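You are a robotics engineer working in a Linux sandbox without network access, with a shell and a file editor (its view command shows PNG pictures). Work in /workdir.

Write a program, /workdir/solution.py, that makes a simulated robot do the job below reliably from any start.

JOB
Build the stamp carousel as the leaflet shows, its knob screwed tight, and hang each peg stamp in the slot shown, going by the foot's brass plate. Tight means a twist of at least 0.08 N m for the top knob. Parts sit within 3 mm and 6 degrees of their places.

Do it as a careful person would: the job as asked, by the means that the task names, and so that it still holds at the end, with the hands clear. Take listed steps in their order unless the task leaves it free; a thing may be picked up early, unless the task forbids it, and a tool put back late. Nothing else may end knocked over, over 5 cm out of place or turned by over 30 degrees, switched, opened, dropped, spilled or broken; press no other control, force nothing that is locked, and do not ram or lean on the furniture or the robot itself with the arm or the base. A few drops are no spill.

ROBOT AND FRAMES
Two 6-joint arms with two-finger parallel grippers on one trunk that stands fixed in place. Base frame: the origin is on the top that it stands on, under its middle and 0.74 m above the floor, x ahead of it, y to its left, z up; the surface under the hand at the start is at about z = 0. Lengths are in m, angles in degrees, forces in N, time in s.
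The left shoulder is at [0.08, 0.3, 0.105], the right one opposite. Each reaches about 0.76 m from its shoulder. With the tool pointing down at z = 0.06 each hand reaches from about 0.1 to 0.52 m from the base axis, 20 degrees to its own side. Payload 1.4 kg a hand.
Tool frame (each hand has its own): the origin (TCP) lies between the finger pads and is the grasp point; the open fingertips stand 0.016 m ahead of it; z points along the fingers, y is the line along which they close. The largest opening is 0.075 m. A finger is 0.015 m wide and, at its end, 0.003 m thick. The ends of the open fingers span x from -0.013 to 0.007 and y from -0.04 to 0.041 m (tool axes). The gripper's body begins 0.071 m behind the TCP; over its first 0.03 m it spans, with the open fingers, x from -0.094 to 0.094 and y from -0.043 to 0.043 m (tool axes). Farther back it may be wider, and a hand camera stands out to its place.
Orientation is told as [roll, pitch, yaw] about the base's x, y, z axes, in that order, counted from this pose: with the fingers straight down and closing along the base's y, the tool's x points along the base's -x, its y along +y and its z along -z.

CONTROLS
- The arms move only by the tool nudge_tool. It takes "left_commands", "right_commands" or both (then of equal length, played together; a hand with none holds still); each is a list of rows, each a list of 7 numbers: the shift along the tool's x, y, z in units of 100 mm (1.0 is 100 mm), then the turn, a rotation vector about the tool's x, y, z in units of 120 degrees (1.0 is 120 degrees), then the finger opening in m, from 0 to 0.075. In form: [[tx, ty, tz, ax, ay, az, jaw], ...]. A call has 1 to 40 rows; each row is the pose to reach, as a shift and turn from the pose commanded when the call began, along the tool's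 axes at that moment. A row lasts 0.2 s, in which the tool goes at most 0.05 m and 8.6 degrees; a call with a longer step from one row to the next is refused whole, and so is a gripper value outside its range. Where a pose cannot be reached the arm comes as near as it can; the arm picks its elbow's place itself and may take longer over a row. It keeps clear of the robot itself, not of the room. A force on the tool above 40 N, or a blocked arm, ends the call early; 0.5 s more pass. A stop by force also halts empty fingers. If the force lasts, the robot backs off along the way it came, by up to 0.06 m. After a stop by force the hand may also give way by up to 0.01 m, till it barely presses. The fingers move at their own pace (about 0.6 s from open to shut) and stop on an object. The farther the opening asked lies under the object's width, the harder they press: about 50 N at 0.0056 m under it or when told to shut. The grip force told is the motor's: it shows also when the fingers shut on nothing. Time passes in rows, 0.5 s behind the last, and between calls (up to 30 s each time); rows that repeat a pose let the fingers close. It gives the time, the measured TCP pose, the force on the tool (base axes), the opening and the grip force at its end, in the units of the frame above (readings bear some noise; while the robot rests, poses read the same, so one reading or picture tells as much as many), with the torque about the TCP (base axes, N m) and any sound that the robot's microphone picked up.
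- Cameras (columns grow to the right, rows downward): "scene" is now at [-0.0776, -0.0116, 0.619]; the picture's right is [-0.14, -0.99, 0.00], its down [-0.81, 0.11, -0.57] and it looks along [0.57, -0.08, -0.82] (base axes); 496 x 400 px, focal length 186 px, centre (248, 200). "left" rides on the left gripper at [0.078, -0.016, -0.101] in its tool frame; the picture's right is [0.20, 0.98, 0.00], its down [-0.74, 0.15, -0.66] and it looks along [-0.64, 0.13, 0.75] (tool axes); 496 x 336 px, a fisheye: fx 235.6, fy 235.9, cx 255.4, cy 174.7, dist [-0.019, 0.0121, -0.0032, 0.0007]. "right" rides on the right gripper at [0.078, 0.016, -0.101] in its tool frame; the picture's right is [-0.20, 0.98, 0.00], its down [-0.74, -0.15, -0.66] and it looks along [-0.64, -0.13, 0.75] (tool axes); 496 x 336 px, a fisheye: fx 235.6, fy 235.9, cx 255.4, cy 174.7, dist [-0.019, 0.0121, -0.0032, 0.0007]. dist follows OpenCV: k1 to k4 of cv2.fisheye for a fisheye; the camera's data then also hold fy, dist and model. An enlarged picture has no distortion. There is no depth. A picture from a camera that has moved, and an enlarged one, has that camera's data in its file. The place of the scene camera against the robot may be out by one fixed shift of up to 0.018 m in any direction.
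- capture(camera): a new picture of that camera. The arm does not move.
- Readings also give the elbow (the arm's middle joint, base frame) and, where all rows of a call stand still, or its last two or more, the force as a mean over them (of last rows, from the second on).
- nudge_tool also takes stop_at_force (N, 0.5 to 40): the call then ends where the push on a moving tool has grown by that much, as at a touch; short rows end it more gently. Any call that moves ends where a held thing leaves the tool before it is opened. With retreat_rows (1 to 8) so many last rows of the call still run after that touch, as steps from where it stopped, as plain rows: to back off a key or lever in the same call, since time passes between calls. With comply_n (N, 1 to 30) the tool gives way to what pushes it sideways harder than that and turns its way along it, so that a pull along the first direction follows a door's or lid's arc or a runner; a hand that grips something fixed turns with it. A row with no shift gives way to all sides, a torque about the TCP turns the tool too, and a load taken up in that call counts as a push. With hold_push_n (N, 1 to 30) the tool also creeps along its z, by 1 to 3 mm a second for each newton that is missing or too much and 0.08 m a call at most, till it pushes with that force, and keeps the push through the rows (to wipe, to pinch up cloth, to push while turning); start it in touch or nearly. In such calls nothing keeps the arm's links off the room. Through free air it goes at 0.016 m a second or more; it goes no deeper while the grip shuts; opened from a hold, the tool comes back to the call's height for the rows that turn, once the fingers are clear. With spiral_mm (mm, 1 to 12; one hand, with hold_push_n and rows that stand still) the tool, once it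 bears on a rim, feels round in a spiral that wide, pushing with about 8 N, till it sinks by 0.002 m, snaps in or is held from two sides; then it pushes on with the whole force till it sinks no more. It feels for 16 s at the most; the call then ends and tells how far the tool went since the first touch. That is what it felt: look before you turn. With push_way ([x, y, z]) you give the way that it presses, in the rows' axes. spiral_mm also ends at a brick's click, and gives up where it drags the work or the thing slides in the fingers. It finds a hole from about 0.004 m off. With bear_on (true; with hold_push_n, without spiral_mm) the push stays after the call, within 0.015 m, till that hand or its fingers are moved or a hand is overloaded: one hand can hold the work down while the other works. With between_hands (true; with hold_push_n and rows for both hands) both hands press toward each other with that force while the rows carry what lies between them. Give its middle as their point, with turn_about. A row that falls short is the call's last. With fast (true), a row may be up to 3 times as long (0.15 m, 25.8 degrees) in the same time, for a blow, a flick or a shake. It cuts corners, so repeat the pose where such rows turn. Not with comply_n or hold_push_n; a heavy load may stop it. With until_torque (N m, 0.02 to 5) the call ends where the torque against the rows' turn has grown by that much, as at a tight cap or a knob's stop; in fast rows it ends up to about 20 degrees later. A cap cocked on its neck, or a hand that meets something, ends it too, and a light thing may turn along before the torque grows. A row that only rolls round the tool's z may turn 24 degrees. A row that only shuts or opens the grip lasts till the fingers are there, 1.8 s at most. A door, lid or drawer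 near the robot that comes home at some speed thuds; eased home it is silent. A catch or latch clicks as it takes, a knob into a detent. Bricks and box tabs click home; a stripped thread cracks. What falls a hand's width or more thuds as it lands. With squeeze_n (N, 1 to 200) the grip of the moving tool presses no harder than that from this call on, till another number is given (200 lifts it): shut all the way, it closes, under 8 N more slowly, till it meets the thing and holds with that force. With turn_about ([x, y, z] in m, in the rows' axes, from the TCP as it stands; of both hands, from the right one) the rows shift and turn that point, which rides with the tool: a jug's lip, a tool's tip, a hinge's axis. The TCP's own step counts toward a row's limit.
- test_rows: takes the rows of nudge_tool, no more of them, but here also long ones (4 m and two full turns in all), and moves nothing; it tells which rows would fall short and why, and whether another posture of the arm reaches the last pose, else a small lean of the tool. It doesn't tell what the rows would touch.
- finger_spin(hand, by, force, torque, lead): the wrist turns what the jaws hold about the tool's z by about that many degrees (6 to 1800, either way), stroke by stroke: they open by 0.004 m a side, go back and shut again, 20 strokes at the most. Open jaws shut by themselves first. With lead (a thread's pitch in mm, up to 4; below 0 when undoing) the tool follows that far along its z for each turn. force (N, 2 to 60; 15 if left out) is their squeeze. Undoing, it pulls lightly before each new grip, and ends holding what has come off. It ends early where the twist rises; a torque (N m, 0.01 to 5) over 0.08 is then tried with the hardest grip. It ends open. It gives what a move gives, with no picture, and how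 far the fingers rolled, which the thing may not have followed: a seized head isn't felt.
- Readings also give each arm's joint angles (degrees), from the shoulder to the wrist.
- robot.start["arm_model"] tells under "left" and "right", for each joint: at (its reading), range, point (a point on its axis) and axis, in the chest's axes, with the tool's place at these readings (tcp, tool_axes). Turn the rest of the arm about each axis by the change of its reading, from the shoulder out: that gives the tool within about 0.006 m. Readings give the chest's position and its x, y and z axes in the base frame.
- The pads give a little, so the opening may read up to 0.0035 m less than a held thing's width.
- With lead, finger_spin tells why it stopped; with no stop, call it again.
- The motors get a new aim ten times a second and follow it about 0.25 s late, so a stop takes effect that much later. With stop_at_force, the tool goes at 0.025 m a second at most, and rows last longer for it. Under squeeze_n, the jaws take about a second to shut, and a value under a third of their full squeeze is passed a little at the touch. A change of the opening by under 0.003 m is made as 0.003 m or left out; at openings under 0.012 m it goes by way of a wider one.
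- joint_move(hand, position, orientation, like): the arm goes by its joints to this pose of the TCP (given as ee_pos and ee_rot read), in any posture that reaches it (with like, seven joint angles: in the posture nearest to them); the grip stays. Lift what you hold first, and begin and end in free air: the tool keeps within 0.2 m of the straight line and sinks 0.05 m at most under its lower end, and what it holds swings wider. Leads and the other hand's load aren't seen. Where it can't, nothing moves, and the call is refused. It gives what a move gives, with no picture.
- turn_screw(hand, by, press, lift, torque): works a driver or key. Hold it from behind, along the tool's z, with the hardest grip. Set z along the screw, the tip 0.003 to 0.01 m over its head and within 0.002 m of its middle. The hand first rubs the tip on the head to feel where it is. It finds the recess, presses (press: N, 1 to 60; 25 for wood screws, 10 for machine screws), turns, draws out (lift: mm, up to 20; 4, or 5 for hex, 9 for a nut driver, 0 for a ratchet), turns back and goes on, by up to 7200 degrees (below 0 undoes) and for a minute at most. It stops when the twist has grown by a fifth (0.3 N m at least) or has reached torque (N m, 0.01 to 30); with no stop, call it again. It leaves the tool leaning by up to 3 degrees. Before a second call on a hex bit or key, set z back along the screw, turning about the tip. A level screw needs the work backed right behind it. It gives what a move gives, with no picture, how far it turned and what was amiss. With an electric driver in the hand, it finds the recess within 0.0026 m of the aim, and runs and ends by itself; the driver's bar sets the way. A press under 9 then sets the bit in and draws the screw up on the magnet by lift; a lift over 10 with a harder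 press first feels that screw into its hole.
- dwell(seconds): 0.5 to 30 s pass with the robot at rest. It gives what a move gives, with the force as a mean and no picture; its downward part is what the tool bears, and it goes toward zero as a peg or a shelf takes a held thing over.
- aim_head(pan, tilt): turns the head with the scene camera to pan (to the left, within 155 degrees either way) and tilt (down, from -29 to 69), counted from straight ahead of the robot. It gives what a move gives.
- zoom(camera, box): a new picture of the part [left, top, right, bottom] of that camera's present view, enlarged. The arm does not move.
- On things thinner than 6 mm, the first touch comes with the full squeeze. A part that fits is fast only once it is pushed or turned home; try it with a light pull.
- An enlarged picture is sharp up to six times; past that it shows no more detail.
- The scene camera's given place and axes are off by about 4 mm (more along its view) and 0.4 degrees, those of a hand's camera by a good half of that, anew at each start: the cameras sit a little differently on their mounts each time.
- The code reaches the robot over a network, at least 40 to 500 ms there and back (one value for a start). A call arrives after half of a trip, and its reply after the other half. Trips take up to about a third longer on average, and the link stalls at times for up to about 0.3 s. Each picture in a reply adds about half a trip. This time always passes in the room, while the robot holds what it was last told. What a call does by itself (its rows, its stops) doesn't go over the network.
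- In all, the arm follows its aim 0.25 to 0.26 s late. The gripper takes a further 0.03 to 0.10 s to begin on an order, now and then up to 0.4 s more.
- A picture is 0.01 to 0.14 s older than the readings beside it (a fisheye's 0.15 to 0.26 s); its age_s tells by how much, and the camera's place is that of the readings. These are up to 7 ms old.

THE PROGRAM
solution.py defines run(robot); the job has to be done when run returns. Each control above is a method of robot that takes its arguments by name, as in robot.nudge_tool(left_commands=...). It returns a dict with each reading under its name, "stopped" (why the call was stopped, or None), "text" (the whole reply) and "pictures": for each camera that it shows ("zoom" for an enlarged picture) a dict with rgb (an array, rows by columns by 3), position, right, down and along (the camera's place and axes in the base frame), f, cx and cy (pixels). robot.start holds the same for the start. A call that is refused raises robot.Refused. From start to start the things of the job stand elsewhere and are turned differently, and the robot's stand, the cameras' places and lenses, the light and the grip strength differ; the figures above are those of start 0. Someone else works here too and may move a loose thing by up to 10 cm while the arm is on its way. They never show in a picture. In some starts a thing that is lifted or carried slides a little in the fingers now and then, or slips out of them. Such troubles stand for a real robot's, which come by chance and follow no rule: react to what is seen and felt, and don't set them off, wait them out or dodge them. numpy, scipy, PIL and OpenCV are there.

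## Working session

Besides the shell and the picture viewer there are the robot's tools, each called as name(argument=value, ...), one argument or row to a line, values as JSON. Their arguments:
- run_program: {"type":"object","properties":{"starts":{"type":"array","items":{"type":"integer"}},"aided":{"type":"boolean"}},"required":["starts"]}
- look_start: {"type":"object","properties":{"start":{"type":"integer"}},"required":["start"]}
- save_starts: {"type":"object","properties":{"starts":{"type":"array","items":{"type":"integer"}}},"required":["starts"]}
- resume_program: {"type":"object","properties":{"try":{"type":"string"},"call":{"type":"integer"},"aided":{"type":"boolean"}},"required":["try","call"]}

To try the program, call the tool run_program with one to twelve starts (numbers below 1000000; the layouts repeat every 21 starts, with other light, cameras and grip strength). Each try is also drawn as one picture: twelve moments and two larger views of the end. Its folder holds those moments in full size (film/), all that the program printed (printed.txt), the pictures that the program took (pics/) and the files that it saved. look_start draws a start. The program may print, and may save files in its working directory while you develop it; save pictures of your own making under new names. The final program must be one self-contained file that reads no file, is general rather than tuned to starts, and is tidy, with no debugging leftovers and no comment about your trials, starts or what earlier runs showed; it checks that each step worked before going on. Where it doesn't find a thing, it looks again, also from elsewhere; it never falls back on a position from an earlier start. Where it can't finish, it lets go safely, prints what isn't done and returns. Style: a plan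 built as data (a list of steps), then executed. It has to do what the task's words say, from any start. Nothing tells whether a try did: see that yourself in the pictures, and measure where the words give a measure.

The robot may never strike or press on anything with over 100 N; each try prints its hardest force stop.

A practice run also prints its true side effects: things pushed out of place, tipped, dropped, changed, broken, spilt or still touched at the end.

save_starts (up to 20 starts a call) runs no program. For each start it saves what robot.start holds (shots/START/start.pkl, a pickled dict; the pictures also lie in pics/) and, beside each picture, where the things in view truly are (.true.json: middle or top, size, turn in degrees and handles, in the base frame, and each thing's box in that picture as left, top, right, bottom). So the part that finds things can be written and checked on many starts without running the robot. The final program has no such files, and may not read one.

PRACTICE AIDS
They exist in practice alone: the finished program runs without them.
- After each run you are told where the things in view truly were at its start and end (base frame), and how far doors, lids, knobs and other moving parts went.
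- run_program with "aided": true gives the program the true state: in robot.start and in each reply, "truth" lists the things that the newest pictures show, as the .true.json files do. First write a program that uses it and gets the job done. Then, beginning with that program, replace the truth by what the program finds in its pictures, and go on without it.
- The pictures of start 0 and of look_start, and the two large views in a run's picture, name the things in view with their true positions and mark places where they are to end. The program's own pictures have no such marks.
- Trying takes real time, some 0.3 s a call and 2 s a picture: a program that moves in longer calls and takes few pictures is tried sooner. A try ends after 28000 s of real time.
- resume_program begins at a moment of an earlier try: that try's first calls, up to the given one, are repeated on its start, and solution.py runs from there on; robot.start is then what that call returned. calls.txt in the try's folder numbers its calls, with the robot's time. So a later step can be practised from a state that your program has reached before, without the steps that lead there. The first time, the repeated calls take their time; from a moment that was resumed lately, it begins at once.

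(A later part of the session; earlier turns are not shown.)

```bash
cd /workdir && ls && wc -l src/*.py dev.py
```

```text
T1.pkl
build.py
cal.pkl
dev.py
devlib.py
ed.py
exp1.py
exp10.py
exp11.py
exp12.py
exp2.py
exp3.py
exp4.py
exp5.py
exp6.py
exp7.py
exp8.py
exp9.py
g.py
kin.py
kin0.py
kin_lib.py
lg.sh
lib.py
mont.py
o.png
o1.txt
o2.txt
pics
runs
shots
show.py
solution.py
src
src_old1
src_old2
start0
sup.pkl
t1.py
t10.py
t11.py
t12.py
t13.py
t14.py
t15.py
t16.py
t17.py
t18.py
t19.py
t2.py
t20.py
t21.py
t22.py
t23.py
t24.py
t25.py
t26.py
t27.py
t28.py
t29.py
t3.py
t30.py
t31.py
t32.py
t33.py
t34.py
t35.py
t4.py
t5.py
t6.py
t7.py
t8.py
t9.py
v.png
vlib.py
vlib2.py
   116 src/a_geom.py
   128 src/b_shapes.py
   193 src/c_view.py
    73 src/d_match.py
   197 src/e_belief.py
   141 src/f_arm.py
   230 src/g_world.py
   117 src/h_find.py
   145 src/i_space.py
   274 src/j_grips.py
   127 src/k_moves.py
   109 src/l_look.py
   307 src/m_work.py
   233 src/n_plan.py
   127 dev.py
  2517 total
```

```bash
cd /workdir && cat src/a_*.py src/b_*.py
```

```text
from contextlib import contextmanager

import cv2
import numpy as np
from scipy.spatial.distance import cdist
from scipy.spatial.transform import Rotation

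MM = 1e-3
DEG = np.pi / 180
UP = np.array([0.0, 0.0, 1.0])


# ---------------------------------------------------------------- geometry

def vec(*values):
    return np.array(values, float)


def norm(v):
    return float(np.linalg.norm(v))


def unit(v):
    return v / max(norm(v), 1e-12)


def skew(v):
    return np.array([[0, -v[2], v[1]], [v[2], 0, -v[0]], [-v[1], v[0], 0]])


def rot(v):
    """Rotation matrix of a rotation vector."""
    return cv2.Rodrigues(np.asarray(v, float))[0]


def rotvec(R):
    return Rotation.from_matrix(R).as_rotvec()


def rot_x(a):
    c, s = np.cos(a), np.sin(a)
    return np.array([[1, 0, 0], [0, c, -s], [0, s, c]])


def rot_y(a):
    c, s = np.cos(a), np.sin(a)
    return np.array([[c, 0, s], [0, 1, 0], [-s, 0, c]])


def rot_z(a):
    c, s = np.cos(a), np.sin(a)
    return np.array([[c, -s, 0], [s, c, 0], [0, 0, 1]])


def level(angle):
    """Horizontal unit vector at this azimuth."""
    return vec(np.cos(angle), np.sin(angle), 0)


def azimuth(v):
    return float(np.arctan2(v[1], v[0]))


def wrap(angle, period=2 * np.pi):
    return (angle + period / 2) % period - period / 2


def angle_between(a, b):
    return float(np.arctan2(norm(np.cross(a, b)), a @ b))


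def turn_onto(a, b):
    """The least rotation that takes direction a to direction b."""
    return rot(unit(np.cross(a, b)) * angle_between(a, b))


def orthonormal(R):
    u, _, vt = np.linalg.svd(R)
    return u @ vt


class Pose:
    """A rigid placement: x -> R x + p."""

    def __init__(self, p=(0, 0, 0), R=None):
        self.p = np.array(p, float)
        self.R = np.eye(3) if R is None else R

    def __matmul__(self, other):
        return Pose(self.R @ other.p + self.p, self.R @ other.R)

    def __call__(self, points):
        return np.asarray(points) @ self.R.T + self.p

    def inverse(self):
        return Pose(-self.R.T @ self.p, self.R.T)

    def shifted(self, by):
        return Pose(self.p + by, self.R)

    def nudged(self, twist):
        """Shifted by twist[:3] and turned about its own origin by twist[3:], in the parent's axes."""
        return Pose(self.p + twist[:3], rot(twist[3:]) @ self.R)

    def twist_to(self, other):
        return np.r_[other.p - self.p, rotvec(other.R @ self.R.T)]

    @property
    def axis(self):
        return self.R[:, 2]


def upright(pose):
    return pose.axis[2] > 0.9


# ---------------------------------------------------------------- shapes of the parts (given in mm)

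class Piece:
    """One simple solid of a part: convex ('hull'), a flat cut-out ('plate') or a flat patch ('mark').

    A piece `facing` down shows only from below. Above its `crown` it is a glossy dome, whose outline is hard to see.
    Its true outline strays from the given one by its `roughness`.
    """

    def __init__(self, kind, material, points, thickness=0.0, facing=1, crown=np.inf, roughness=0.16):
        self.kind, self.material, self.facing, self.crown, self.roughness = kind, material, facing, crown * MM, roughness * MM
        self.points = np.array(points, float) * MM
        self.thickness = thickness * MM
        low, high = self.points.min(0), self.points.max(0)
        self.centre = (low + high) / 2
        self.radius = norm(high - low) / 2
        self.half_height = (high[2] - low[2]) / 2


def circle(radius, z, count=48):
    a = np.arange(count) * 2 * np.pi / count
    return np.c_[radius * np.cos(a), radius * np.sin(a), np.full(count, z)]


def square(side, z):
    return np.array([[x * side / 2, y * side / 2, z] for x, y in ((1, 1), (-1, 1), (-1, -1), (1, -1))])


def turned(material, profile, count=48, **traits):
    return Piece('hull', material, np.vstack([circle(r, z, count) for r, z in profile]), **traits)


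def slotted_disc(radius, slots, first, width, inner, mouth, z):
    points = []
    half, edge = width / 2, width / 2 + mouth
    rim = np.sqrt(radius ** 2 - edge ** 2)
    slot = np.array([[rim, -edge, z], [rim - mouth, -half, z], [inner, -half, z],
                     [inner, half, z], [rim - mouth, half, z], [rim, edge, z]])
    side = np.arcsin(edge / radius)
    for k in range(slots):
        a = first + k * 2 * np.pi / slots
        points += list(slot @ rot_z(a).T)
        for b in np.linspace(a + side, a + 2 * np.pi / slots - side, 72 // slots)[1:-1]:
            points.append(radius * level(b) + z * UP)
    return points


def foot_shape(d):
    return [turned('foot', [(d['R'], d['z0']), (d['R'], d['h'] - d['c']), (d['R'] - d['c2'], d['h'])], 96),
            Piece('mark', 'brass', [[d['x1'], d['w'], d['h']], [d['x0'], d['w'], d['h']], [d['x0'], -d['w'], d['h']], [d['x1'], -d['w'], d['h']]]),
            Piece('hull', 'steel', np.vstack([square(d['s'], d['h']), square(d['s'], d['z1']), square(d['s2'], d['z2'])])),
            turned('steel', [(d['r'], d['z2']), (d['r'], d['z3'] - 1), (d['r'] - 1, d['z3'])], 24)]


def ring_shape(material, d):
    return [turned(material, [(d['r'] - d['c'], 0), (d['r'], d['c']), (d['r'], d['h'] - d['c']), (d['r'] - d['c'], d['h'])]),
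            Piece('mark', 'hole', circle(d['b'], d['h'])), Piece('mark', 'hole', circle(d['b'], 0), facing=-1)]


def wheel_shape(slots, first, d):
    return [Piece('plate', 'wood', slotted_disc(d['R'], slots, first, d['w'], d['i'], d['m'], d['t']), d['t']),
            turned('hub', [(d['r'], d['t']), (d['r'], d['h'] - 0.5), (d['r'] - 0.5, d['h'])]),
            Piece('mark', 'hole', square(d['s'], d['h'])), Piece('mark', 'hole', square(d['s'], 0), facing=-1)]


def stamp_shape(colour, d):
    return [turned('wood', [(d['R'], d['z0']), (d['R'], d['z1']), (d['R'] * 0.6, d['z2'])]),
            turned('wood', [(d['n'], d['z2']), (d['n'], d['z3'])], 24),
            turned(colour, [(d['r'] - 0.7, d['z3']), (d['r'], d['z3'] + 0.9), (d['r'], d['z4']),
                            (0.83 * d['r'], d['z5'] - 1.8), (0.45 * d['r'], d['z5'])], crown=d['z4'] + 2),
            turned('rubber', [(d['R'] - 0.9, 0), (d['R'] - 0.9, d['z0'])], facing=-1)]


def knob_shape(d):
    return [turned('black', [(d['b'], 0), (d['b'], d['z0'])]),
            turned('black', [(d['b'], d['z0']), (d['r'], d['z1']), (d['r'], d['z2']), (d['t'], d['h'])], roughness=0.45),
            Piece('mark', 'hole', circle(d['hole'], 0, 24), facing=-1)]


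DIM = dict(
    foot=dict(R=56, h=12, z0=1.5, c=2.0, c2=3.0, x0=29.8, x1=46.2, w=19.3, s=8, z1=131.7, s2=5, z2=135.2, r=2.86, z3=146),
    collar=dict(r=13, h=8, c=0.6, b=6.7), sleeve=dict(r=10.3, h=36, c=0.5, b=6.65),
    lwheel=dict(R=83, w=9.6, i=61.4, m=3.4, t=4, r=11.8, h=18, s=8.6),
    swheel=dict(R=54.5, w=9.6, i=32.9, m=3.4, t=4, r=11.8, h=18, s=8.6),
    lstamp=dict(R=13.88, z0=2.1, z1=13.6, z2=15.5, n=4, z3=33.2, r=9.93, z4=46.5, z5=52.2),
    sstamp=dict(R=10, z0=1.8, z1=9.3, z2=11.2, n=4, z3=27.55, r=8.47, z4=40.6, z5=46.4),
    knob=dict(b=8.7, z0=6.1, r=12.9, z1=8, z2=20.8, t=10, h=24, hole=3.8))
LARGE = ('red', 'orange', 'yellow', 'green', 'teal', 'blue', 'purple', 'pink')
SMALL = ('white', 'black', 'grey', 'brown')
PART_NAMES = ('foot', 'lwheel', 'swheel') + LARGE + ('brown', 'black', 'white', 'grey', 'collar1', 'collar2', 'sleeve1', 'sleeve2', 'knob')
# Number of slots, angle of the first from the square's side, and the radius at which a stamp hangs.
SLOTS = dict(lwheel=(8, np.pi / 8, 66 * MM), swheel=(4, 0.0, 37.6 * MM))


def shape_of(name, D=DIM):
    if name == 'foot': return foot_shape(D['foot'])
    if name.startswith('collar'): return ring_shape('brass', D['collar'])
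    if name.startswith('sleeve'): return ring_shape('black', D['sleeve'])
    if name == 'lwheel': return wheel_shape(8, np.pi / 8, D['lwheel'])
    if name == 'swheel': return wheel_shape(4, 0, D['swheel'])
    if name == 'knob': return knob_shape(D['knob'])
    return stamp_shape(name, D['lstamp' if name in LARGE else 'sstamp'])


def box(x, y, z):
    return Piece('hull', 'robot', [[a, b, c] for a in x for b in y for c in z])


# A finger in the tool's frame: (z, x of its back edge, thickness), and its silhouette in the hand's own camera.
FINGER_SECTIONS = ((16, -7, 2.8), (-12, -31, 7.6), (-36, -55, 17.5), (-54, -94, 27), (-70, -94, 28))
FINGER_RIM = ((5.9, 22.9, -49.6), (5.9, 14.6, -29.6), (5.9, 7.3, -11.6), (5.9, 5.9, -3.6), (5.9, 4.1, 6.4), (5.9, 2.7, 14.4),
              (3.6, 1.5, 18.2), (-2.4, 0, 15.7), (-9.8, 0.7, 13.4), (-16, 0.7, 6.4), (-24.7, 0.7, -5.6), (-33.9, 0.7, -19.6))


def finger_shape(side):
    rings = [[[x, side * y, z] for x in (back, 7) for y in (0, thick)] for z, back, thick in FINGER_SECTIONS]
    return [Piece('hull', 'robot', a + b) for a, b in zip(rings, rings[1:])]


def rim_shape(side):
    return [Piece('rim', 'finger', np.array(FINGER_RIM) * [1, side, 1])]


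def palm_shape(side):
    """The gripper's body, its motor and its camera."""
    return [box((-94, 7), (-43, 43), (-92, -62)), box((-96, -14), (-30, 30), (-200, -92)),
            box((-14, 74), (min(0, -16 * side) - 5, max(0, -16 * side) + 5), (-128, -112)),
            box((72, 104), (-18 * side - 15, -18 * side + 15), (-128, -96))]
```

```bash
cd /workdir && cat src/c_*.py src/d_*.py
```

```text
# ---------------------------------------------------------------- pictures and outlines

class View:
    """One picture with its lens. `stated` is the camera's pose as the robot reports it."""

    def __init__(self, picture):
        self.rgb = np.asarray(picture['rgb'])
        self.height, self.width = self.rgb.shape[:2]
        axes = np.array([picture['right'], picture['down'], picture['along']], float).T
        self.stated = Pose(picture['position'], orthonormal(axes))
        self.f = vec(picture['f'], picture.get('fy', picture['f']))
        self.dist = picture['dist'] if picture.get('model') == 'fisheye' else None
        self.centre = vec(picture['cx'], picture['cy']) - 0.5
        x, y = (np.maximum(self.centre, vec(self.width, self.height) - self.centre) + 40) / self.f if self.dist is None else (2.6, 2.6)
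        self.planes = np.array([unit(vec(*plane)) for plane in ((1, 0, x), (-1, 0, x), (0, 1, y), (0, -1, y))])

    def project(self, X):
        """Pixels of points given in the camera's frame."""
        X = np.asarray(X)
        if self.dist is None:
            return X[..., :2] / np.maximum(X[..., 2:], 1e-3) * self.f + self.centre
        r = np.maximum(np.hypot(X[..., 0], X[..., 1]), 1e-9)
        t = np.minimum(np.arctan2(r, X[..., 2]), 1.6)
        k, t2 = self.dist, t * t
        bent = t * (1 + t2 * (k[0] + t2 * (k[1] + t2 * (k[2] + t2 * k[3]))))
        return X[..., :2] * (bent / r)[..., None] * self.f + self.centre

    def polygon(self, X):
        """A polygon in the camera's frame as a contour for drawing, in eighths of a pixel."""
        if self.dist is not None:
            rays = X / np.linalg.norm(X, axis=1, keepdims=True)
            X = (rays[:, None] + np.arange(0, 1, 0.125)[:, None] * (np.roll(rays, -1, 0) - rays)[:, None]).reshape(-1, 3)
        return np.round(self.project(X) * 8).astype(np.int32)

    def shows(self, uv, border=2):
        inside = ((uv[..., 0] > border) & (uv[..., 0] < self.width - 1 - border)
                  & (uv[..., 1] > border) & (uv[..., 1] < self.height - 1 - border))
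        if self.dist is not None:
            inside &= np.linalg.norm(uv - self.centre, axis=-1) < 250
        return inside


def sample(image, uv):
    """The image's values at these pixels (any leading shape)."""
    flat = uv.reshape(-1, 2).astype(np.float32)
    count = len(flat)
    flat = np.vstack([flat, np.zeros((-count % 256 or 256, 2), np.float32)]).reshape(-1, 256, 2)
    values = cv2.remap(image, flat, None, cv2.INTER_LINEAR, borderMode=cv2.BORDER_REPLICATE)
    return values.reshape(-1, *image.shape[2:])[:count].reshape(uv.shape[:-1] + image.shape[2:])


def clipped(X, planes):
    """The part of a closed polygon that lies within these planes through the origin."""
    for plane in planes:
        depth = X @ plane
        if len(X) and depth.min() < 0:
            after = np.roll(depth, -1)
            cuts = (depth < 0) != (after < 0)
            crossing = X + (depth / np.where(cuts, depth - after, 1))[:, None] * (np.roll(X, -1, 0) - X)
            X = np.stack([X, crossing], 1)[np.c_[depth >= 0, cuts]]
    return X


class Outline:
    """A piece as the camera sees it: samples along its silhouette, the area that it covers, and its depth along rays."""

    def __init__(self, piece, in_camera, view):
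        self.piece, self.pose, self.valid = piece, in_camera, False
        self.distance = norm(in_camera(piece.centre))
        if (view.planes @ in_camera(piece.centre)).min() < -piece.radius:
            return
        start, end = self.silhouette(in_camera.inverse().p)
        areas = [piece.points - share * piece.thickness * UP for share in (0, 0.5, 1)] if piece.thickness else [start]
        self.faces = [view.polygon(X) for X in (clipped(in_camera(area), view.planes) for area in areas) if len(X) > 2]
        if not self.faces:
            return
        self.low, self.high = np.vstack(self.faces).min(0) / 8, np.vstack(self.faces).max(0) / 8
        self.spread_samples(in_camera(start), in_camera(end), view)
        if piece.kind == 'plate':
            self.free &= ~self.covers(self.uv + 2.5 * self.normal, view)
        self.valid = True

    def silhouette(self, eye):
        """Starts and ends of the edges that bound the piece, clockwise as seen from the eye."""
        piece = self.piece
        if piece.facing < 0 and eye[2] > piece.centre[2] + 20 * piece.half_height:
            return piece.points[:0], piece.points[:0]
        if piece.kind == 'hull':
            nearest = piece.centre + np.clip(eye[2] - piece.centre[2], -piece.half_height, piece.half_height) * UP
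            ahead = (piece.points - eye) @ turn_onto(UP, nearest - eye)
            flat = (ahead[:, :2] / ahead[:, 2:].clip(1e-4)).astype(np.float32)
            start = piece.points[cv2.convexHull(flat, returnPoints=False)[:, 0]]
            return start, np.roll(start, -1, 0)
        start, end = piece.points.copy(), np.roll(piece.points, -1, 0)
        if piece.kind == 'rim':
            return (start[:-1], end[:-1]) if np.cross(start - eye, end - eye).sum(0) @ (piece.centre - eye) > 0 else (end[:-1], start[:-1])
        above = eye[2] > piece.points[0, 2] - piece.thickness / 2
        if piece.kind == 'mark' and piece.facing > 0 and not above:
            return start[:0], end[:0]
        lower = (np.sum(np.cross(end - start, UP) * (eye - start), 1) > 0) == above
        start[lower, 2] -= piece.thickness
        end[lower, 2] -= piece.thickness
        return (end, start) if above else (start, end)

    def spread_samples(self, start, end, view):
        """Evenly spaced samples on the stretches of these edges that are in view, with their outward normals."""
        d0, d1 = start @ view.planes.T, end @ view.planes.T
        cut = d0 / np.where(d0 == d1, 1e-12, d0 - d1)
        first, last = np.where(d0 < 0, np.where(d1 < 0, 1, cut), 0).max(1), np.where(d1 < 0, np.where(d0 < 0, 0, cut), 1).min(1)
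        way = end - start
        a, b = start + first[:, None] * way, start + last[:, None] * way
        length = np.linalg.norm(view.project(b) - view.project(a), axis=1) * (last > first)
        total = np.r_[0, np.cumsum(length)]
        count = int(np.clip(total[-1] / 4, 12, 260 if self.piece.kind == 'plate' else 110))
        at = (np.arange(count) + 0.5) * total[-1] / count
        edge = np.clip(np.searchsorted(total, at) - 1, 0, len(length) - 1)
        share = (at - total[edge]) / np.maximum(length[edge], 1e-9)
        near, far = share * np.linalg.norm(a[edge], axis=1), (1 - share) * np.linalg.norm(b[edge], axis=1)
        self.X = a[edge] + (near / (near + far))[:, None] * (b - a)[edge]
        self.uv = view.project(self.X)
        tangent = view.project(self.X + 1e-3 * way[edge]) - self.uv
        self.normal = np.c_[tangent[:, 1], -tangent[:, 0]] / np.linalg.norm(tangent, axis=1, keepdims=True).clip(1e-12)
        self.spacing = total[-1] / count
        self.glossy = (self.X - self.pose.p) @ self.pose.axis > self.piece.crown
        self.free = view.shows(self.uv, 4) & (total[-1] > 0)

    def covers(self, uv, view, grow=0):
        """Which of these pixels lie within the outline."""
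        hit = np.all((uv >= self.low - grow) & (uv <= self.high + grow), axis=1)
        if hit.any():
            mask = self.mask(view, grow)
            ij = np.clip(np.round(uv[hit]).astype(int), 0, [view.width - 1, view.height - 1])
            hit[hit] = mask[ij[:, 1], ij[:, 0]] > 0
        return hit

    def mask(self, view, grow=0):
        mask = np.zeros((view.height, view.width), np.uint8)
        for face in self.faces:
            cv2.fillPoly(mask, [face], 1, shift=3)
        if grow:
            cv2.polylines(mask, self.faces, True, int(grow > 0), int(2 * abs(grow) + 1), shift=3)
        return mask

    def encloses(self, X):
        """Which of these points lie within a round piece."""
        offset = self.pose.inverse()(X) - self.piece.centre
        return (np.abs(offset[:, 2]) < self.piece.half_height) & (np.hypot(offset[:, 0], offset[:, 1]) < self.piece.points[:, 0].max())

    def depth(self, rays):
        """How far along these unit rays the piece lies."""
        centre, axis = self.pose(self.piece.centre), self.pose.axis
        slope = rays @ axis
        if self.piece.radius > 0.04 and self.piece.half_height < 0.01:
            return np.clip((centre @ axis) / np.where(np.abs(slope) < 1e-3, 1e-3, slope),
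                           self.distance - self.piece.radius, self.distance + self.piece.radius)
        along = (slope * (rays @ centre) - centre @ axis) / np.maximum(1 - slope ** 2, 1e-3)
        return rays @ centre + slope * np.clip(along, -self.piece.half_height, self.piece.half_height)


def outlines(view, camera, bodies):
    """Outlines of bodies {name: (shape, pose)}, each with `free` telling which samples are in sight."""
    found = []
    to_camera = camera.inverse()
    for name, (shape, pose) in bodies.items():
        for piece in shape:
            outline = Outline(piece, to_camera @ pose, view)
            if outline.valid:
                outline.name = name
                found.append(outline)
    uv = np.vstack([o.uv + 1.5 * o.normal for o in found] or [np.zeros((0, 2))])
    X = np.vstack([o.X for o in found] or [np.zeros((0, 3))])
    distance = np.linalg.norm(X, axis=1)
    owner = np.concatenate([np.full(len(o.uv), k) for k, o in enumerate(found)] or [[]])
    body = np.array([o.name for o in found])[owner.astype(int)] if found else owner
    is_mark = np.array([o.piece.kind == 'mark' for o in found], bool)[owner.astype(int)]
    material = np.array([o.piece.material for o in found])[owner.astype(int)] if found else owner
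    hidden = np.zeros(len(uv), bool)
    for k, other in enumerate(found):
        if other.piece.kind in ('mark', 'rim'):
            continue
        robot = other.piece.material == 'robot'
        hit = other.covers(uv, view, grow=int(1 + 0.002 * view.f[0] / other.distance) if robot else 1) & (owner != k)
        if hit.any():
            slack = np.where(is_mark[hit] & (body[hit] == other.name), 0.012, 0.0)
            nearer = other.depth(X[hit] / distance[hit, None]) < distance[hit] - slack
            within = (material[hit] == 'steel') & other.encloses(X[hit])
            hidden[hit] |= nearer | robot | within | (material[hit] == other.piece.material)
    for k, outline in enumerate(found):
        if outline.piece.kind != 'rim':
            outline.free &= ~hidden[owner == k]
    return found


# ---------------------------------------------------------------- colours and edges

# Colours as shares of the table's colour in the same camera.
COLOUR = dict(foot=(0.33, 0.54, 0.49), brass=(0.82, 0.64, 0.27), wood=(0.80, 0.58, 0.38), steel=(0.7, 0.7, 0.7),
              hole=(0.1, 0.1, 0.1), black=(0.22, 0.22, 0.23), finger=(0.27, 0.27, 0.27), hub=(0.22, 0.21, 0.21),
              red=(0.87, 0.26, 0.24), orange=(0.99, 0.50, 0.21), yellow=(1.0, 0.80, 0.22), green=(0.27, 0.62, 0.32),
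              teal=(0.21, 0.61, 0.60), blue=(0.25, 0.38, 0.75), purple=(0.49, 0.31, 0.68), pink=(0.98, 0.58, 0.69),
              white=(1.13, 1.10, 1.05), grey=(0.6, 0.6, 0.61), brown=(0.44, 0.29, 0.20), rubber=(0.56, 0.28, 0.24))
BRIGHTNESS = dict(hole=(0.0, 1.0), black=(0.0, 0.36), hub=(0.0, 0.4), finger=(0.0, 0.42), steel=(0.25, 1.6), white=(0.75, 2.0), grey=(0.36, 0.75),
                  wood=(0.27, 1.1), brown=(0.15, 0.42), rubber=(0.12, 0.6))
GLOSSY = LARGE + ('brown', 'foot', 'brass')


def likeness(rgb, material):
    """0 to 1: how well these colours (shares of the table's) suit the material, in light or shade."""
    light = rgb.mean(-1)
    r, g, b = COLOUR[material]
    mean = (r + g + b) / 3
    low, high = BRIGHTNESS.get(material, (0.5 * mean, 1.7 * mean))
    cost = (np.maximum(low - light, 0) ** 2 + np.maximum(light - high, 0) ** 2) / 0.07 ** 2
    if material == 'hole':
        return np.exp(-0.5 * cost)
    scale = 1 / (light + 0.15)
    u, v = (rgb[..., 0] - rgb[..., 1]) * scale, (rgb[..., 2] - rgb[..., 1]) * scale
    tint = vec(r - g, b - g) / mean
    strength = norm(tint)
    if strength < 0.1:
        return np.exp(-0.5 * (cost + (u * u + v * v) / (0.16 if material == 'hub' else 0.07) ** 2))
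    along = (u * tint[0] + v * tint[1]) / strength
    across = (u * tint[1] - v * tint[0]) / strength
    due = strength * light * scale
    off = np.maximum(np.maximum((0.35 if material == 'foot' else 0.8) * due - along, along - 1.3 * due), 0)
    return np.exp(-0.5 * (cost + (off ** 2 + across ** 2) / (0.04 + 0.04 * strength) ** 2))


def contrast(a, b):
    """Difference of two colours, in which tint counts more than shading."""
    d = a - b
    grey = d.mean(-1)
    return np.sqrt(grey ** 2 + 2.5 * np.sum((d - grey[..., None]) ** 2, -1))


def edge_merit(inside, outside, material, core=None, least=0.03):
    """0 to 1: how well a pair of colours suits an edge of this material. Gloss hides the colour at a rim, but not at its `core`."""
    step = contrast(inside, outside) / (0.25 + 0.5 * (inside.mean(-1) + outside.mean(-1)))
    suits = likeness(inside, material) if core is None else np.maximum(likeness(inside, material), 0.7 * likeness(core, material))
    merit = step ** 2 / (step ** 2 + 0.08 ** 2) * (least + (1 - least) * suits)
    if material == 'hole':
        return merit * (inside.mean(-1) < outside.mean(-1))
    if material == 'white':
        return merit * np.where(inside.mean(-1) > outside.mean(-1), 1.0, 0.4)
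    return merit if material in ('steel', 'grey') else merit * (1 - 0.75 * likeness(outside, material))


def edge_candidates(image, uv, normal, material, reach, depth, keep=3):
    """Offsets along each normal at which an edge of the material may lie, and their merits."""
    steps = np.arange(-reach - 3, reach + 4)
    line = uv[:, None] + steps[:, None] * normal[:, None]
    side = 1.2 * normal[:, None, ::-1] * [1, -1]
    profile = (sample(image, line) + sample(image, line + side) + sample(image, line - side)) / 3
    slope = contrast(profile[:, 2:], profile[:, :-2])[:, 1:-1]
    left, middle, right = slope[:, :-2], slope[:, 1:-1], slope[:, 2:]
    core = sample(image, line[:, 3:-3] - (depth[:, None] * normal)[:, None]) if material in GLOSSY else None
    merit = edge_merit((profile[:, :-6] + profile[:, 1:-5]) / 2, (profile[:, 6:] + profile[:, 5:-1]) / 2, material, core,
                       0.25 if reach <= 6 else 0.03)
    strongest = cv2.dilate(slope.astype(np.float32), np.ones((1, 9), np.uint8))[:, 1:-1]
    merit *= ((middle >= left) & (middle > right)) * (middle / np.maximum(strongest, 1e-6))
    offset = steps[3:-3] + 0.5 * (right - left) / np.maximum(2 * middle - left - right, 1e-6)
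    best = np.argsort(-merit, 1)[:, :keep]
    merit = np.take_along_axis(merit, best, 1)
    return np.where(merit > 0, np.take_along_axis(offset, best, 1), 0.0), merit
```

```bash
cd /workdir && cat src/e_*.py src/f_*.py
```

```text
# ---------------------------------------------------------------- estimation

def covariance(sigma):
    """A list of standard deviations as a covariance matrix; a matrix stays as it is."""
    sigma = np.asarray(sigma, float)
    return sigma if sigma.ndim == 2 else np.diag(sigma ** 2)


class Belief:
    """Named blocks of unknowns with one joint Gaussian."""

    def __init__(self):
        self.x, self.P, self.at = np.zeros(0), np.zeros((0, 0)), {}

    def reset(self, name, sigma, value=0.0):
        """Starts a block anew, independent of all else."""
        if name not in self.at:
            self.at[name] = slice(len(self.x), len(self.x) + len(sigma))
            self.x, self.P = np.pad(self.x, (0, len(sigma))), np.pad(self.P, (0, len(sigma)))
        at = self.at[name]
        self.x[at], self.P[at], self.P[:, at] = value, 0.0, 0.0
        self.P[at, at] = covariance(sigma)

    def loosened(self, sigmas):
        """The covariance with more doubt in these blocks, given as {name: sigma}."""
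        P = self.P.copy()
        for name, sigma in sigmas.items():
            P[self.at[name], self.at[name]] += covariance(sigma)
        return P

    def loosen(self, name, sigma):
        self.P = self.loosened({name: sigma})

    def fade(self, name, share, sigma):
        """Keeps only this share of what is known of a block whose lasting spread is `sigma`."""
        at = self.at[name]
        self.x[at] *= share
        self.P[at] *= share
        self.P[:, at] *= share
        self.loosen(name, np.asarray(sigma) * np.sqrt(1 - share ** 2))


def conditioned(x, P, H, g):
    """Mean and covariance after evidence with information H and pull g, both taken at x."""
    used = np.flatnonzero(np.abs(H).sum(0) > 0)
    if not len(used):
        return x, P
    H = H[np.ix_(used, used)]
    gain = np.linalg.solve((np.eye(len(used)) + H @ P[np.ix_(used, used)]).T, P[:, used].T).T
    P = P - gain @ H @ P[used]
    return x + gain @ g[used], (P + P.T) / 2


class Tally:
    """How many samples of a body's outline a picture confirms, contradicts and leaves in doubt.

    `share` is that of the samples with an edge, `likeness` that of those whose edge also has the right colour.
    """

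    def __init__(self, found=0.0, against=0.0, vague=0.0, coloured=0.0):
        self.found, self.against, self.count = found, against, found + against + vague
        self.share, self.likeness = found / max(self.count, 1e-9), coloured / max(self.count, 1e-9)


class Trace:
    """The outline samples of one body in one picture, and how they move with the unknowns."""

    def __init__(self, view, name, pieces, camera, camera_slopes, pose, pose_slopes):
        self.name, self.pieces = name, pieces
        self.uv, self.normal, X, self.glossy = (np.concatenate([getattr(o, key)[o.free] for o in pieces]) for key in ('uv', 'normal', 'X', 'glossy'))
        self.material = np.concatenate([[o.piece.material] * o.free.sum() for o in pieces])
        self.weight = np.concatenate([np.full(o.free.sum(), min(1.0, o.spacing / 6)) for o in pieces])
        scale = view.f[0] / np.linalg.norm(X, axis=1)
        roughness = np.concatenate([np.full(o.free.sum(), o.piece.roughness) for o in pieces])
        self.blur, self.depth = np.maximum(1.0, roughness * scale), np.maximum(2.5, 2.2 * MM * scale)
        swell = np.maximum(0.25, SWELL_DOUBT * scale)
        self.swellings = np.array([swell * (self.material == material) for material in set(self.material)] + [8 * swell * self.glossy]).T
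        lens = np.stack([(view.project(X + 1e-6 * e) - self.uv) / 1e-6 for e in np.eye(3)], -1) @ camera.R.T
        arm = camera(X) - pose.p
        self.flow = np.concatenate([lens, np.cross(arm[:, None], lens)], -1)
        self.J = np.einsum('ni,nij->nj', self.normal, self.flow)
        carried = camera_slopes.copy()
        carried[:3] -= skew(pose.p - camera.p) @ camera_slopes[3:]
        self.A = pose_slopes - carried

    def spread(self, P):
        """Root mean square doubt of the samples' places, in pixels."""
        flow = self.flow.reshape(-1, 6)
        return float(np.sqrt(max(np.mean(np.sum(flow @ (self.A @ P @ self.A.T) * flow, 1)), 0)))

    def search(self, image, reach):
        self.offset, self.merit, self.alien = np.zeros((len(self.uv), 3)), np.zeros((len(self.uv), 3)), np.zeros(len(self.uv), bool)
        inside = sample(image, self.uv - self.depth[:, None] * self.normal)
        for material in set(self.material):
            mine = self.material == material
            self.offset[mine], self.merit[mine] = edge_candidates(image, self.uv[mine], self.normal[mine], material, reach, self.depth[mine])
            self.alien[mine] = likeness(inside[mine], material) < (0 if material == 'steel' else 0.03)
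        self.alien &= ~self.glossy

    def tally(self):
        found = self.support > 0.15
        vague = np.where((self.material == 'steel') | self.glossy, 0.15, 0.5)
        coloured = found & (self.merit.max(1) > 0.3)
        return Tally(*(self.weight @ kind for kind in (found, ~found & self.alien, vague * (~found & ~self.alien), coloured)))

    def evidence(self, step, blur):
        """Information and pull on the unknowns from the edges near the outline moved by `step`."""
        miss, blur = self.offset - (self.J @ (self.A @ step))[:, None], np.maximum(self.blur, blur)
        fit = self.merit * np.exp(-0.5 * (miss / blur[:, None]) ** 2)
        self.support = fit.max(1)
        share = fit / (fit.sum(1, keepdims=True) + 0.08)
        weight = share.sum(1)
        target = (share * self.offset).sum(1) / np.maximum(weight, 1e-9)
        weight = weight * self.weight / (0.55 * blur) ** 2
        J = np.c_[self.J, self.swellings]
        H, g = J.T @ (weight[:, None] * J), J.T @ (weight * target)
        kept = np.linalg.inv(np.eye(len(H)) + H * np.r_[MODEL_DOUBT ** 2, np.ones(len(H) - 6)])
        H, g = (kept @ H)[:6, :6], (kept @ g)[:6]
        return self.A.T @ ((H + H.T) / 2) @ self.A, self.A.T @ g


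# What a single picture cannot settle about one body: its shift and turn, and a swelling of its outline.
MODEL_DOUBT, SWELL_DOUBT = np.repeat([0.12 * MM, 0.2 * DEG], 3), 0.1 * MM


def coarse_search(image, traces, P):
    """Tries the widest ways in which the outlines may be off. Gives the best step and the doubt that is left."""
    picks = [np.unique(np.linspace(0, len(t.uv) - 1, int(np.clip(t.weight.sum(), 6, 900 / max(len(traces), 6)))).astype(int)) for t in traces]
    flow = np.concatenate([t.flow[k] @ t.A for t, k in zip(traces, picks)])
    uv, normal, material = (np.concatenate([getattr(t, key)[k] for t, k in zip(traces, picks)]) for key in ('uv', 'normal', 'material'))
    used = np.flatnonzero(np.abs(flow).sum((0, 1)) > 0)
    flow, step = flow[:, :, used], np.zeros(len(P))
    for _ in range(5):
        values, vectors = np.linalg.eigh(P[np.ix_(used, used)])
        root = vectors * np.sqrt(np.maximum(values, 0))
        _, size, ways = np.linalg.svd(flow.reshape(-1, len(used)) @ root / np.sqrt(len(uv)), full_matrices=False)
        if size[0] < 2.5:
            break
        pitch = max(2.0, (np.prod(np.maximum(6 * size[:3], 3)) / 2500) ** (1 / 3), 6 * size[0] / 36)
        axes = [np.arange(-int(3 * s / pitch), int(3 * s / pitch) + 1) * pitch / max(s, 1e-9) for s in size[:3]]
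        grid = np.stack(np.meshgrid(*axes), -1).reshape(-1, len(axes))
        grid = grid[np.sum(grid ** 2, 1) < 3.2 ** 2]
        modes = root @ ways[:len(axes)].T
        places = uv + flow @ step[used] + np.einsum('nik,hk->hni', flow @ modes, grid)
        score = -0.25 * np.sum(grid ** 2, 1)
        for kind in set(material):
            mine = material == kind
            across = max(2.0, 0.7 * pitch) * normal[mine]
            merit = edge_merit(sample(image, places[:, mine] - across), sample(image, places[:, mine] + across), kind)
            score += merit.sum(1) * (0.4 if kind in ('steel', 'grey', 'hole') else 1.0)
        reading = np.zeros((len(axes), len(P)))
        reading[:, used] = np.linalg.pinv(root).T.dot(ways[:len(axes)].T).T
        step = step + P @ reading.T @ grid[score.argmax()]
        P = conditioned(step, P, reading.T @ (((size[:3] / (0.6 * pitch)) ** 2)[:, None] * reading), np.zeros(len(P)))[1]
    return step, P


def fit_picture(x0, P0, view, image, camera_of, bodies_of, measured, aligned=False):
    """Fits the outlines of the `measured` bodies to a picture; `aligned` ones need no wide search.

    camera_of(x) gives the camera's pose and slopes; bodies_of(x) gives {name: (shape, pose, slopes)}.
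    Returns the new mean and covariance, and a tally for each body in sight.
    """
    def traces_at(x):
        camera, camera_slopes = camera_of(x)
        bodies = bodies_of(x)
        seen = outlines(view, camera, {name: body[:2] for name, body in bodies.items()})
        traces = []
        for name in measured:
            pieces = [o for o in seen if o.name == name and o.free.any()]
            if sum(o.free.sum() for o in pieces) >= 8:
                traces.append(Trace(view, name, pieces, camera, camera_slopes, *bodies[name][1:]))
        return traces

    x, P, doubt = x0, P0, P0
    traces = traces_at(x)
    if not aligned and any(t.spread(P) > 2.5 for t in traces):
        step, doubt = coarse_search(image, traces, P)
        x = x + step
        traces = traces_at(x)
    for widest, blurs in ((14, (1.0, 0.7, 0.5, 0.35, 0.25)), (5, (0.5, 0.35, 0.25)), (3, (0.3, 0.0, 0.0)))[aligned:]:
        if not traces:
            return x0, P0, {}
        reach = [int(min(3 * t.spread(doubt) + 2, widest - 1) + min(np.median(t.blur) ** 1.5, 2 * np.median(t.blur))) for t in traces]
        for trace, r in zip(traces, reach):
            trace.search(image, r)
        found = x
        for share in blurs:
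            parts = [t.evidence(found - x, 0.6 * r * share) for t, r in zip(traces, reach)]
            H, g = sum(p[0] for p in parts), sum(p[1] for p in parts)
            found, P = conditioned(x0, P0, H, g + H @ (x - x0))
        x, last = found, traces
        if widest > 3:
            traces = traces_at(x)
    return x, P, {t.name: t.tally() for t in last}


# ---------------------------------------------------------------- the arms

DOWN = np.diag([-1.0, 1.0, -1.0])
WRIST_TO_TOOL = np.array([[0, 0, 1.0], [0, 1, 0], [-1, 0, 0]])
JOINT_LOW, JOINT_HIGH = vec(-148, -88, 2, -88, 2, -118) * DEG, vec(173, 118, 175, 88, 178, 118) * DEG
UPPER_ARM, FOREARM, WRIST, TOOL = 0.264, vec(0.245, 0, 0.06), 0.074, vec(0.1664, 0, -0.044)
BACKLASH = 0.08 * DEG
PLAY = vec(0.55 * MM, 0.55 * MM, 0.55 * MM, 0.16 * DEG, 0.16 * DEG, 0.16 * DEG)
OPEN = 0.075


def tool_axes(yaw, tilt):
    """Fingers pointing down, leaning by `tilt` toward `yaw`, and closing level."""
    return rot_z(yaw) @ rot_y(-tilt) @ DOWN


def joint_margin(q):
    return -np.pi if q is None else float(min((q - JOINT_LOW).min(), (JOINT_HIGH - q).min()))


def spare_reach(q):
    """How much farther the arm could stretch."""
    return (UPPER_ARM + norm(FOREARM)) * (1 - np.cos((q[2] - np.arctan2(FOREARM[2], FOREARM[0])) / 2))


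def carried(parent, rest, x=None, at=None):
    """Pose and slopes of a thing that sits at `rest` on a parent (pose, slopes), off by the unknowns x[at]."""
    pose = parent[0] @ (rest if at is None else rest.nudged(x[at]))
    slopes = parent[1].copy()
    slopes[:3] -= skew(pose.p - parent[0].p) @ slopes[3:]
    if at is not None:
        slopes[:3, at.start:at.start + 3] += parent[0].R
        slopes[3:, at.start + 3:at.stop] += parent[0].R
    return pose, slopes


class Arm:
    """An arm's kinematics, its last readings, and how its true pose differs from them."""

    def __init__(self, name, belief, start):
        self.name, self.belief = name, belief
        self.side = 1 if name == 'left' else -1
        self.shoulder = vec(0.06, 0.3 * self.side, 0.105)
        belief.reset(name, [5 * MM, 5 * MM, 3 * MM] + list(vec(0.6, 0.8, 0.8, 1.8, 1.5, 3.0) * DEG))
        belief.reset(name + ' play', PLAY)
        belief.reset(name + ' eye', [2.2 * MM] * 3 + [0.25 * DEG] * 3)
        self.lag, self.base_angle = 0.0, 0.0
        self.read(start)
        self.command, self.droop, self.jaw = self.reading, np.zeros(6), OPEN
        self.target, self.way_back, self.mishaps = None, [], []
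        self.mount = self.reading.inverse() @ View(start['pictures'][name]).stated
        self.shapes = dict(palm=palm_shape(self.side), finger={s: finger_shape(s) for s in (1, -1)}, rim={s: rim_shape(s) for s in (1, -1)})

    def chain(self, q):
        """The tool's pose, and a point and the axis of each joint."""
        s = -self.side
        R = rot_z(s * q[0])
        points, axes = [self.shoulder, self.shoulder + 0.02 * R[:, 0]], [s * UP] + [R[:, 1]] * 3
        for angle, link in ((q[1], UPPER_ARM * UP), (q[2] - np.pi / 2, FOREARM), (q[3], vec(WRIST, 0, 0))):
            R = R @ rot_y(angle)
            points.append(points[-1] + R @ link)
        axes.append(-s * R[:, 2])
        R = R @ rot_z(-s * (q[4] - np.pi / 2))
        axes.append(s * R[:, 0])
        R = R @ rot_x(s * q[5])
        return Pose(points[-1] + R @ TOOL, R @ WRIST_TO_TOOL), np.array(points + points[-1:]), np.array(axes)

    def solve(self, pose):
        """The joint angles of a tool pose, or None where it is too far."""
        s = -self.side
        M = pose.R @ WRIST_TO_TOOL.T
        wrist = pose.p - M @ TOOL - self.shoulder
        heading = azimuth(wrist)
        M = rot_z(-heading) @ M
        pitch = np.arctan2(-M[2, 0], M[0, 0])
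        r, z = np.hypot(wrist[0], wrist[1]) - 0.02 - WRIST * np.cos(pitch), wrist[2] + WRIST * np.sin(pitch)
        a, b, d = UPPER_ARM, norm(FOREARM), np.hypot(r, z)
        if not 0.03 < d < a + b - 0.002:
            return None
        lean = np.arctan2(r, z) - np.arccos((a * a + d * d - b * b) / (2 * a * d))
        elbow = np.pi - np.arccos((a * a + b * b - d * d) / (2 * a * b)) + np.arctan2(FOREARM[2], FOREARM[0])
        return vec(s * heading, lean, elbow, pitch - lean - elbow + np.pi / 2,
                   np.pi / 2 - s * np.arcsin(np.clip(M[1, 0], -1, 1)), s * np.arctan2(-M[1, 2], M[1, 1]))

    def read(self, reply):
        R = Rotation.from_euler('xyz', reply[self.name + '_ee_rot'], degrees=True).as_matrix() @ DOWN
        self.reading = Pose(reply[self.name + '_ee_pos'], R)
        self.joints = self.solve(self.reading)
        if self.joints is None:
            self.joints = np.delete(reply[self.name + '_joint angles'], 2) * DEG
        self.opening = reply[self.name + '_grip_width']
        self.pass_through(self.joints)

    def pass_through(self, q):
        """Follows the base joint's backlash."""
        if abs(q[0] - self.base_angle) > BACKLASH:
            self.lag = float(np.clip(self.lag - (q[0] - self.base_angle), -BACKLASH, BACKLASH))
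            self.base_angle = q[0]

    def errors(self, x):
        own = x[self.belief.at[self.name]]
        return own[:3], own[3:] + vec(self.lag, 0, 0, 0, 0, 0), x[self.belief.at[self.name + ' play']]

    def tool(self, x):
        """The tool's true pose and its slopes."""
        shift, offsets, play = self.errors(x)
        pose, points, axes = self.chain(self.joints + offsets)
        slopes, first = np.zeros((6, len(x))), self.belief.at[self.name].start
        slopes[:3, first:first + 3] = np.eye(3)
        slopes[:, first + 3:first + 9] = np.c_[np.cross(axes, pose.p - points), axes].T
        slopes[:, self.belief.at[self.name + ' play']] = np.eye(6)
        return pose.shifted(shift).nudged(play), slopes

    @property
    def pose(self):
        return self.tool(self.belief.x)[0]

    @property
    def aim(self):
        """The reading at which the arm should come to rest under its present command."""
        return self.command.nudged(self.droop)

    def joints_for(self, pose):
        """The joint readings at which the tool truly has this pose, or None."""
        shift, offsets, play = self.errors(self.belief.x)
        q = self.solve(pose.nudged(-play).shifted(-shift))
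        return None if q is None else q - offsets

    def pose_at(self, q):
        shift, offsets, play = self.errors(self.belief.x)
        return self.chain(q + offsets)[0].shifted(shift).nudged(play)

    def bodies(self, tool, own_camera):
        """The hand as a camera sees it."""
        bodies = {f'{self.name} palm': (self.shapes['palm'][:1 if own_camera else None], *tool)}
        for s in (1, -1):
            finger = carried(tool, Pose([0, s * self.opening / 2, 0]))
            bodies[f'{self.name} finger {s}'] = (self.shapes['finger'][s], *finger)
            if own_camera:
                bodies[f'rim {s}'] = (self.shapes['rim'][s], *finger)
        return bodies
```

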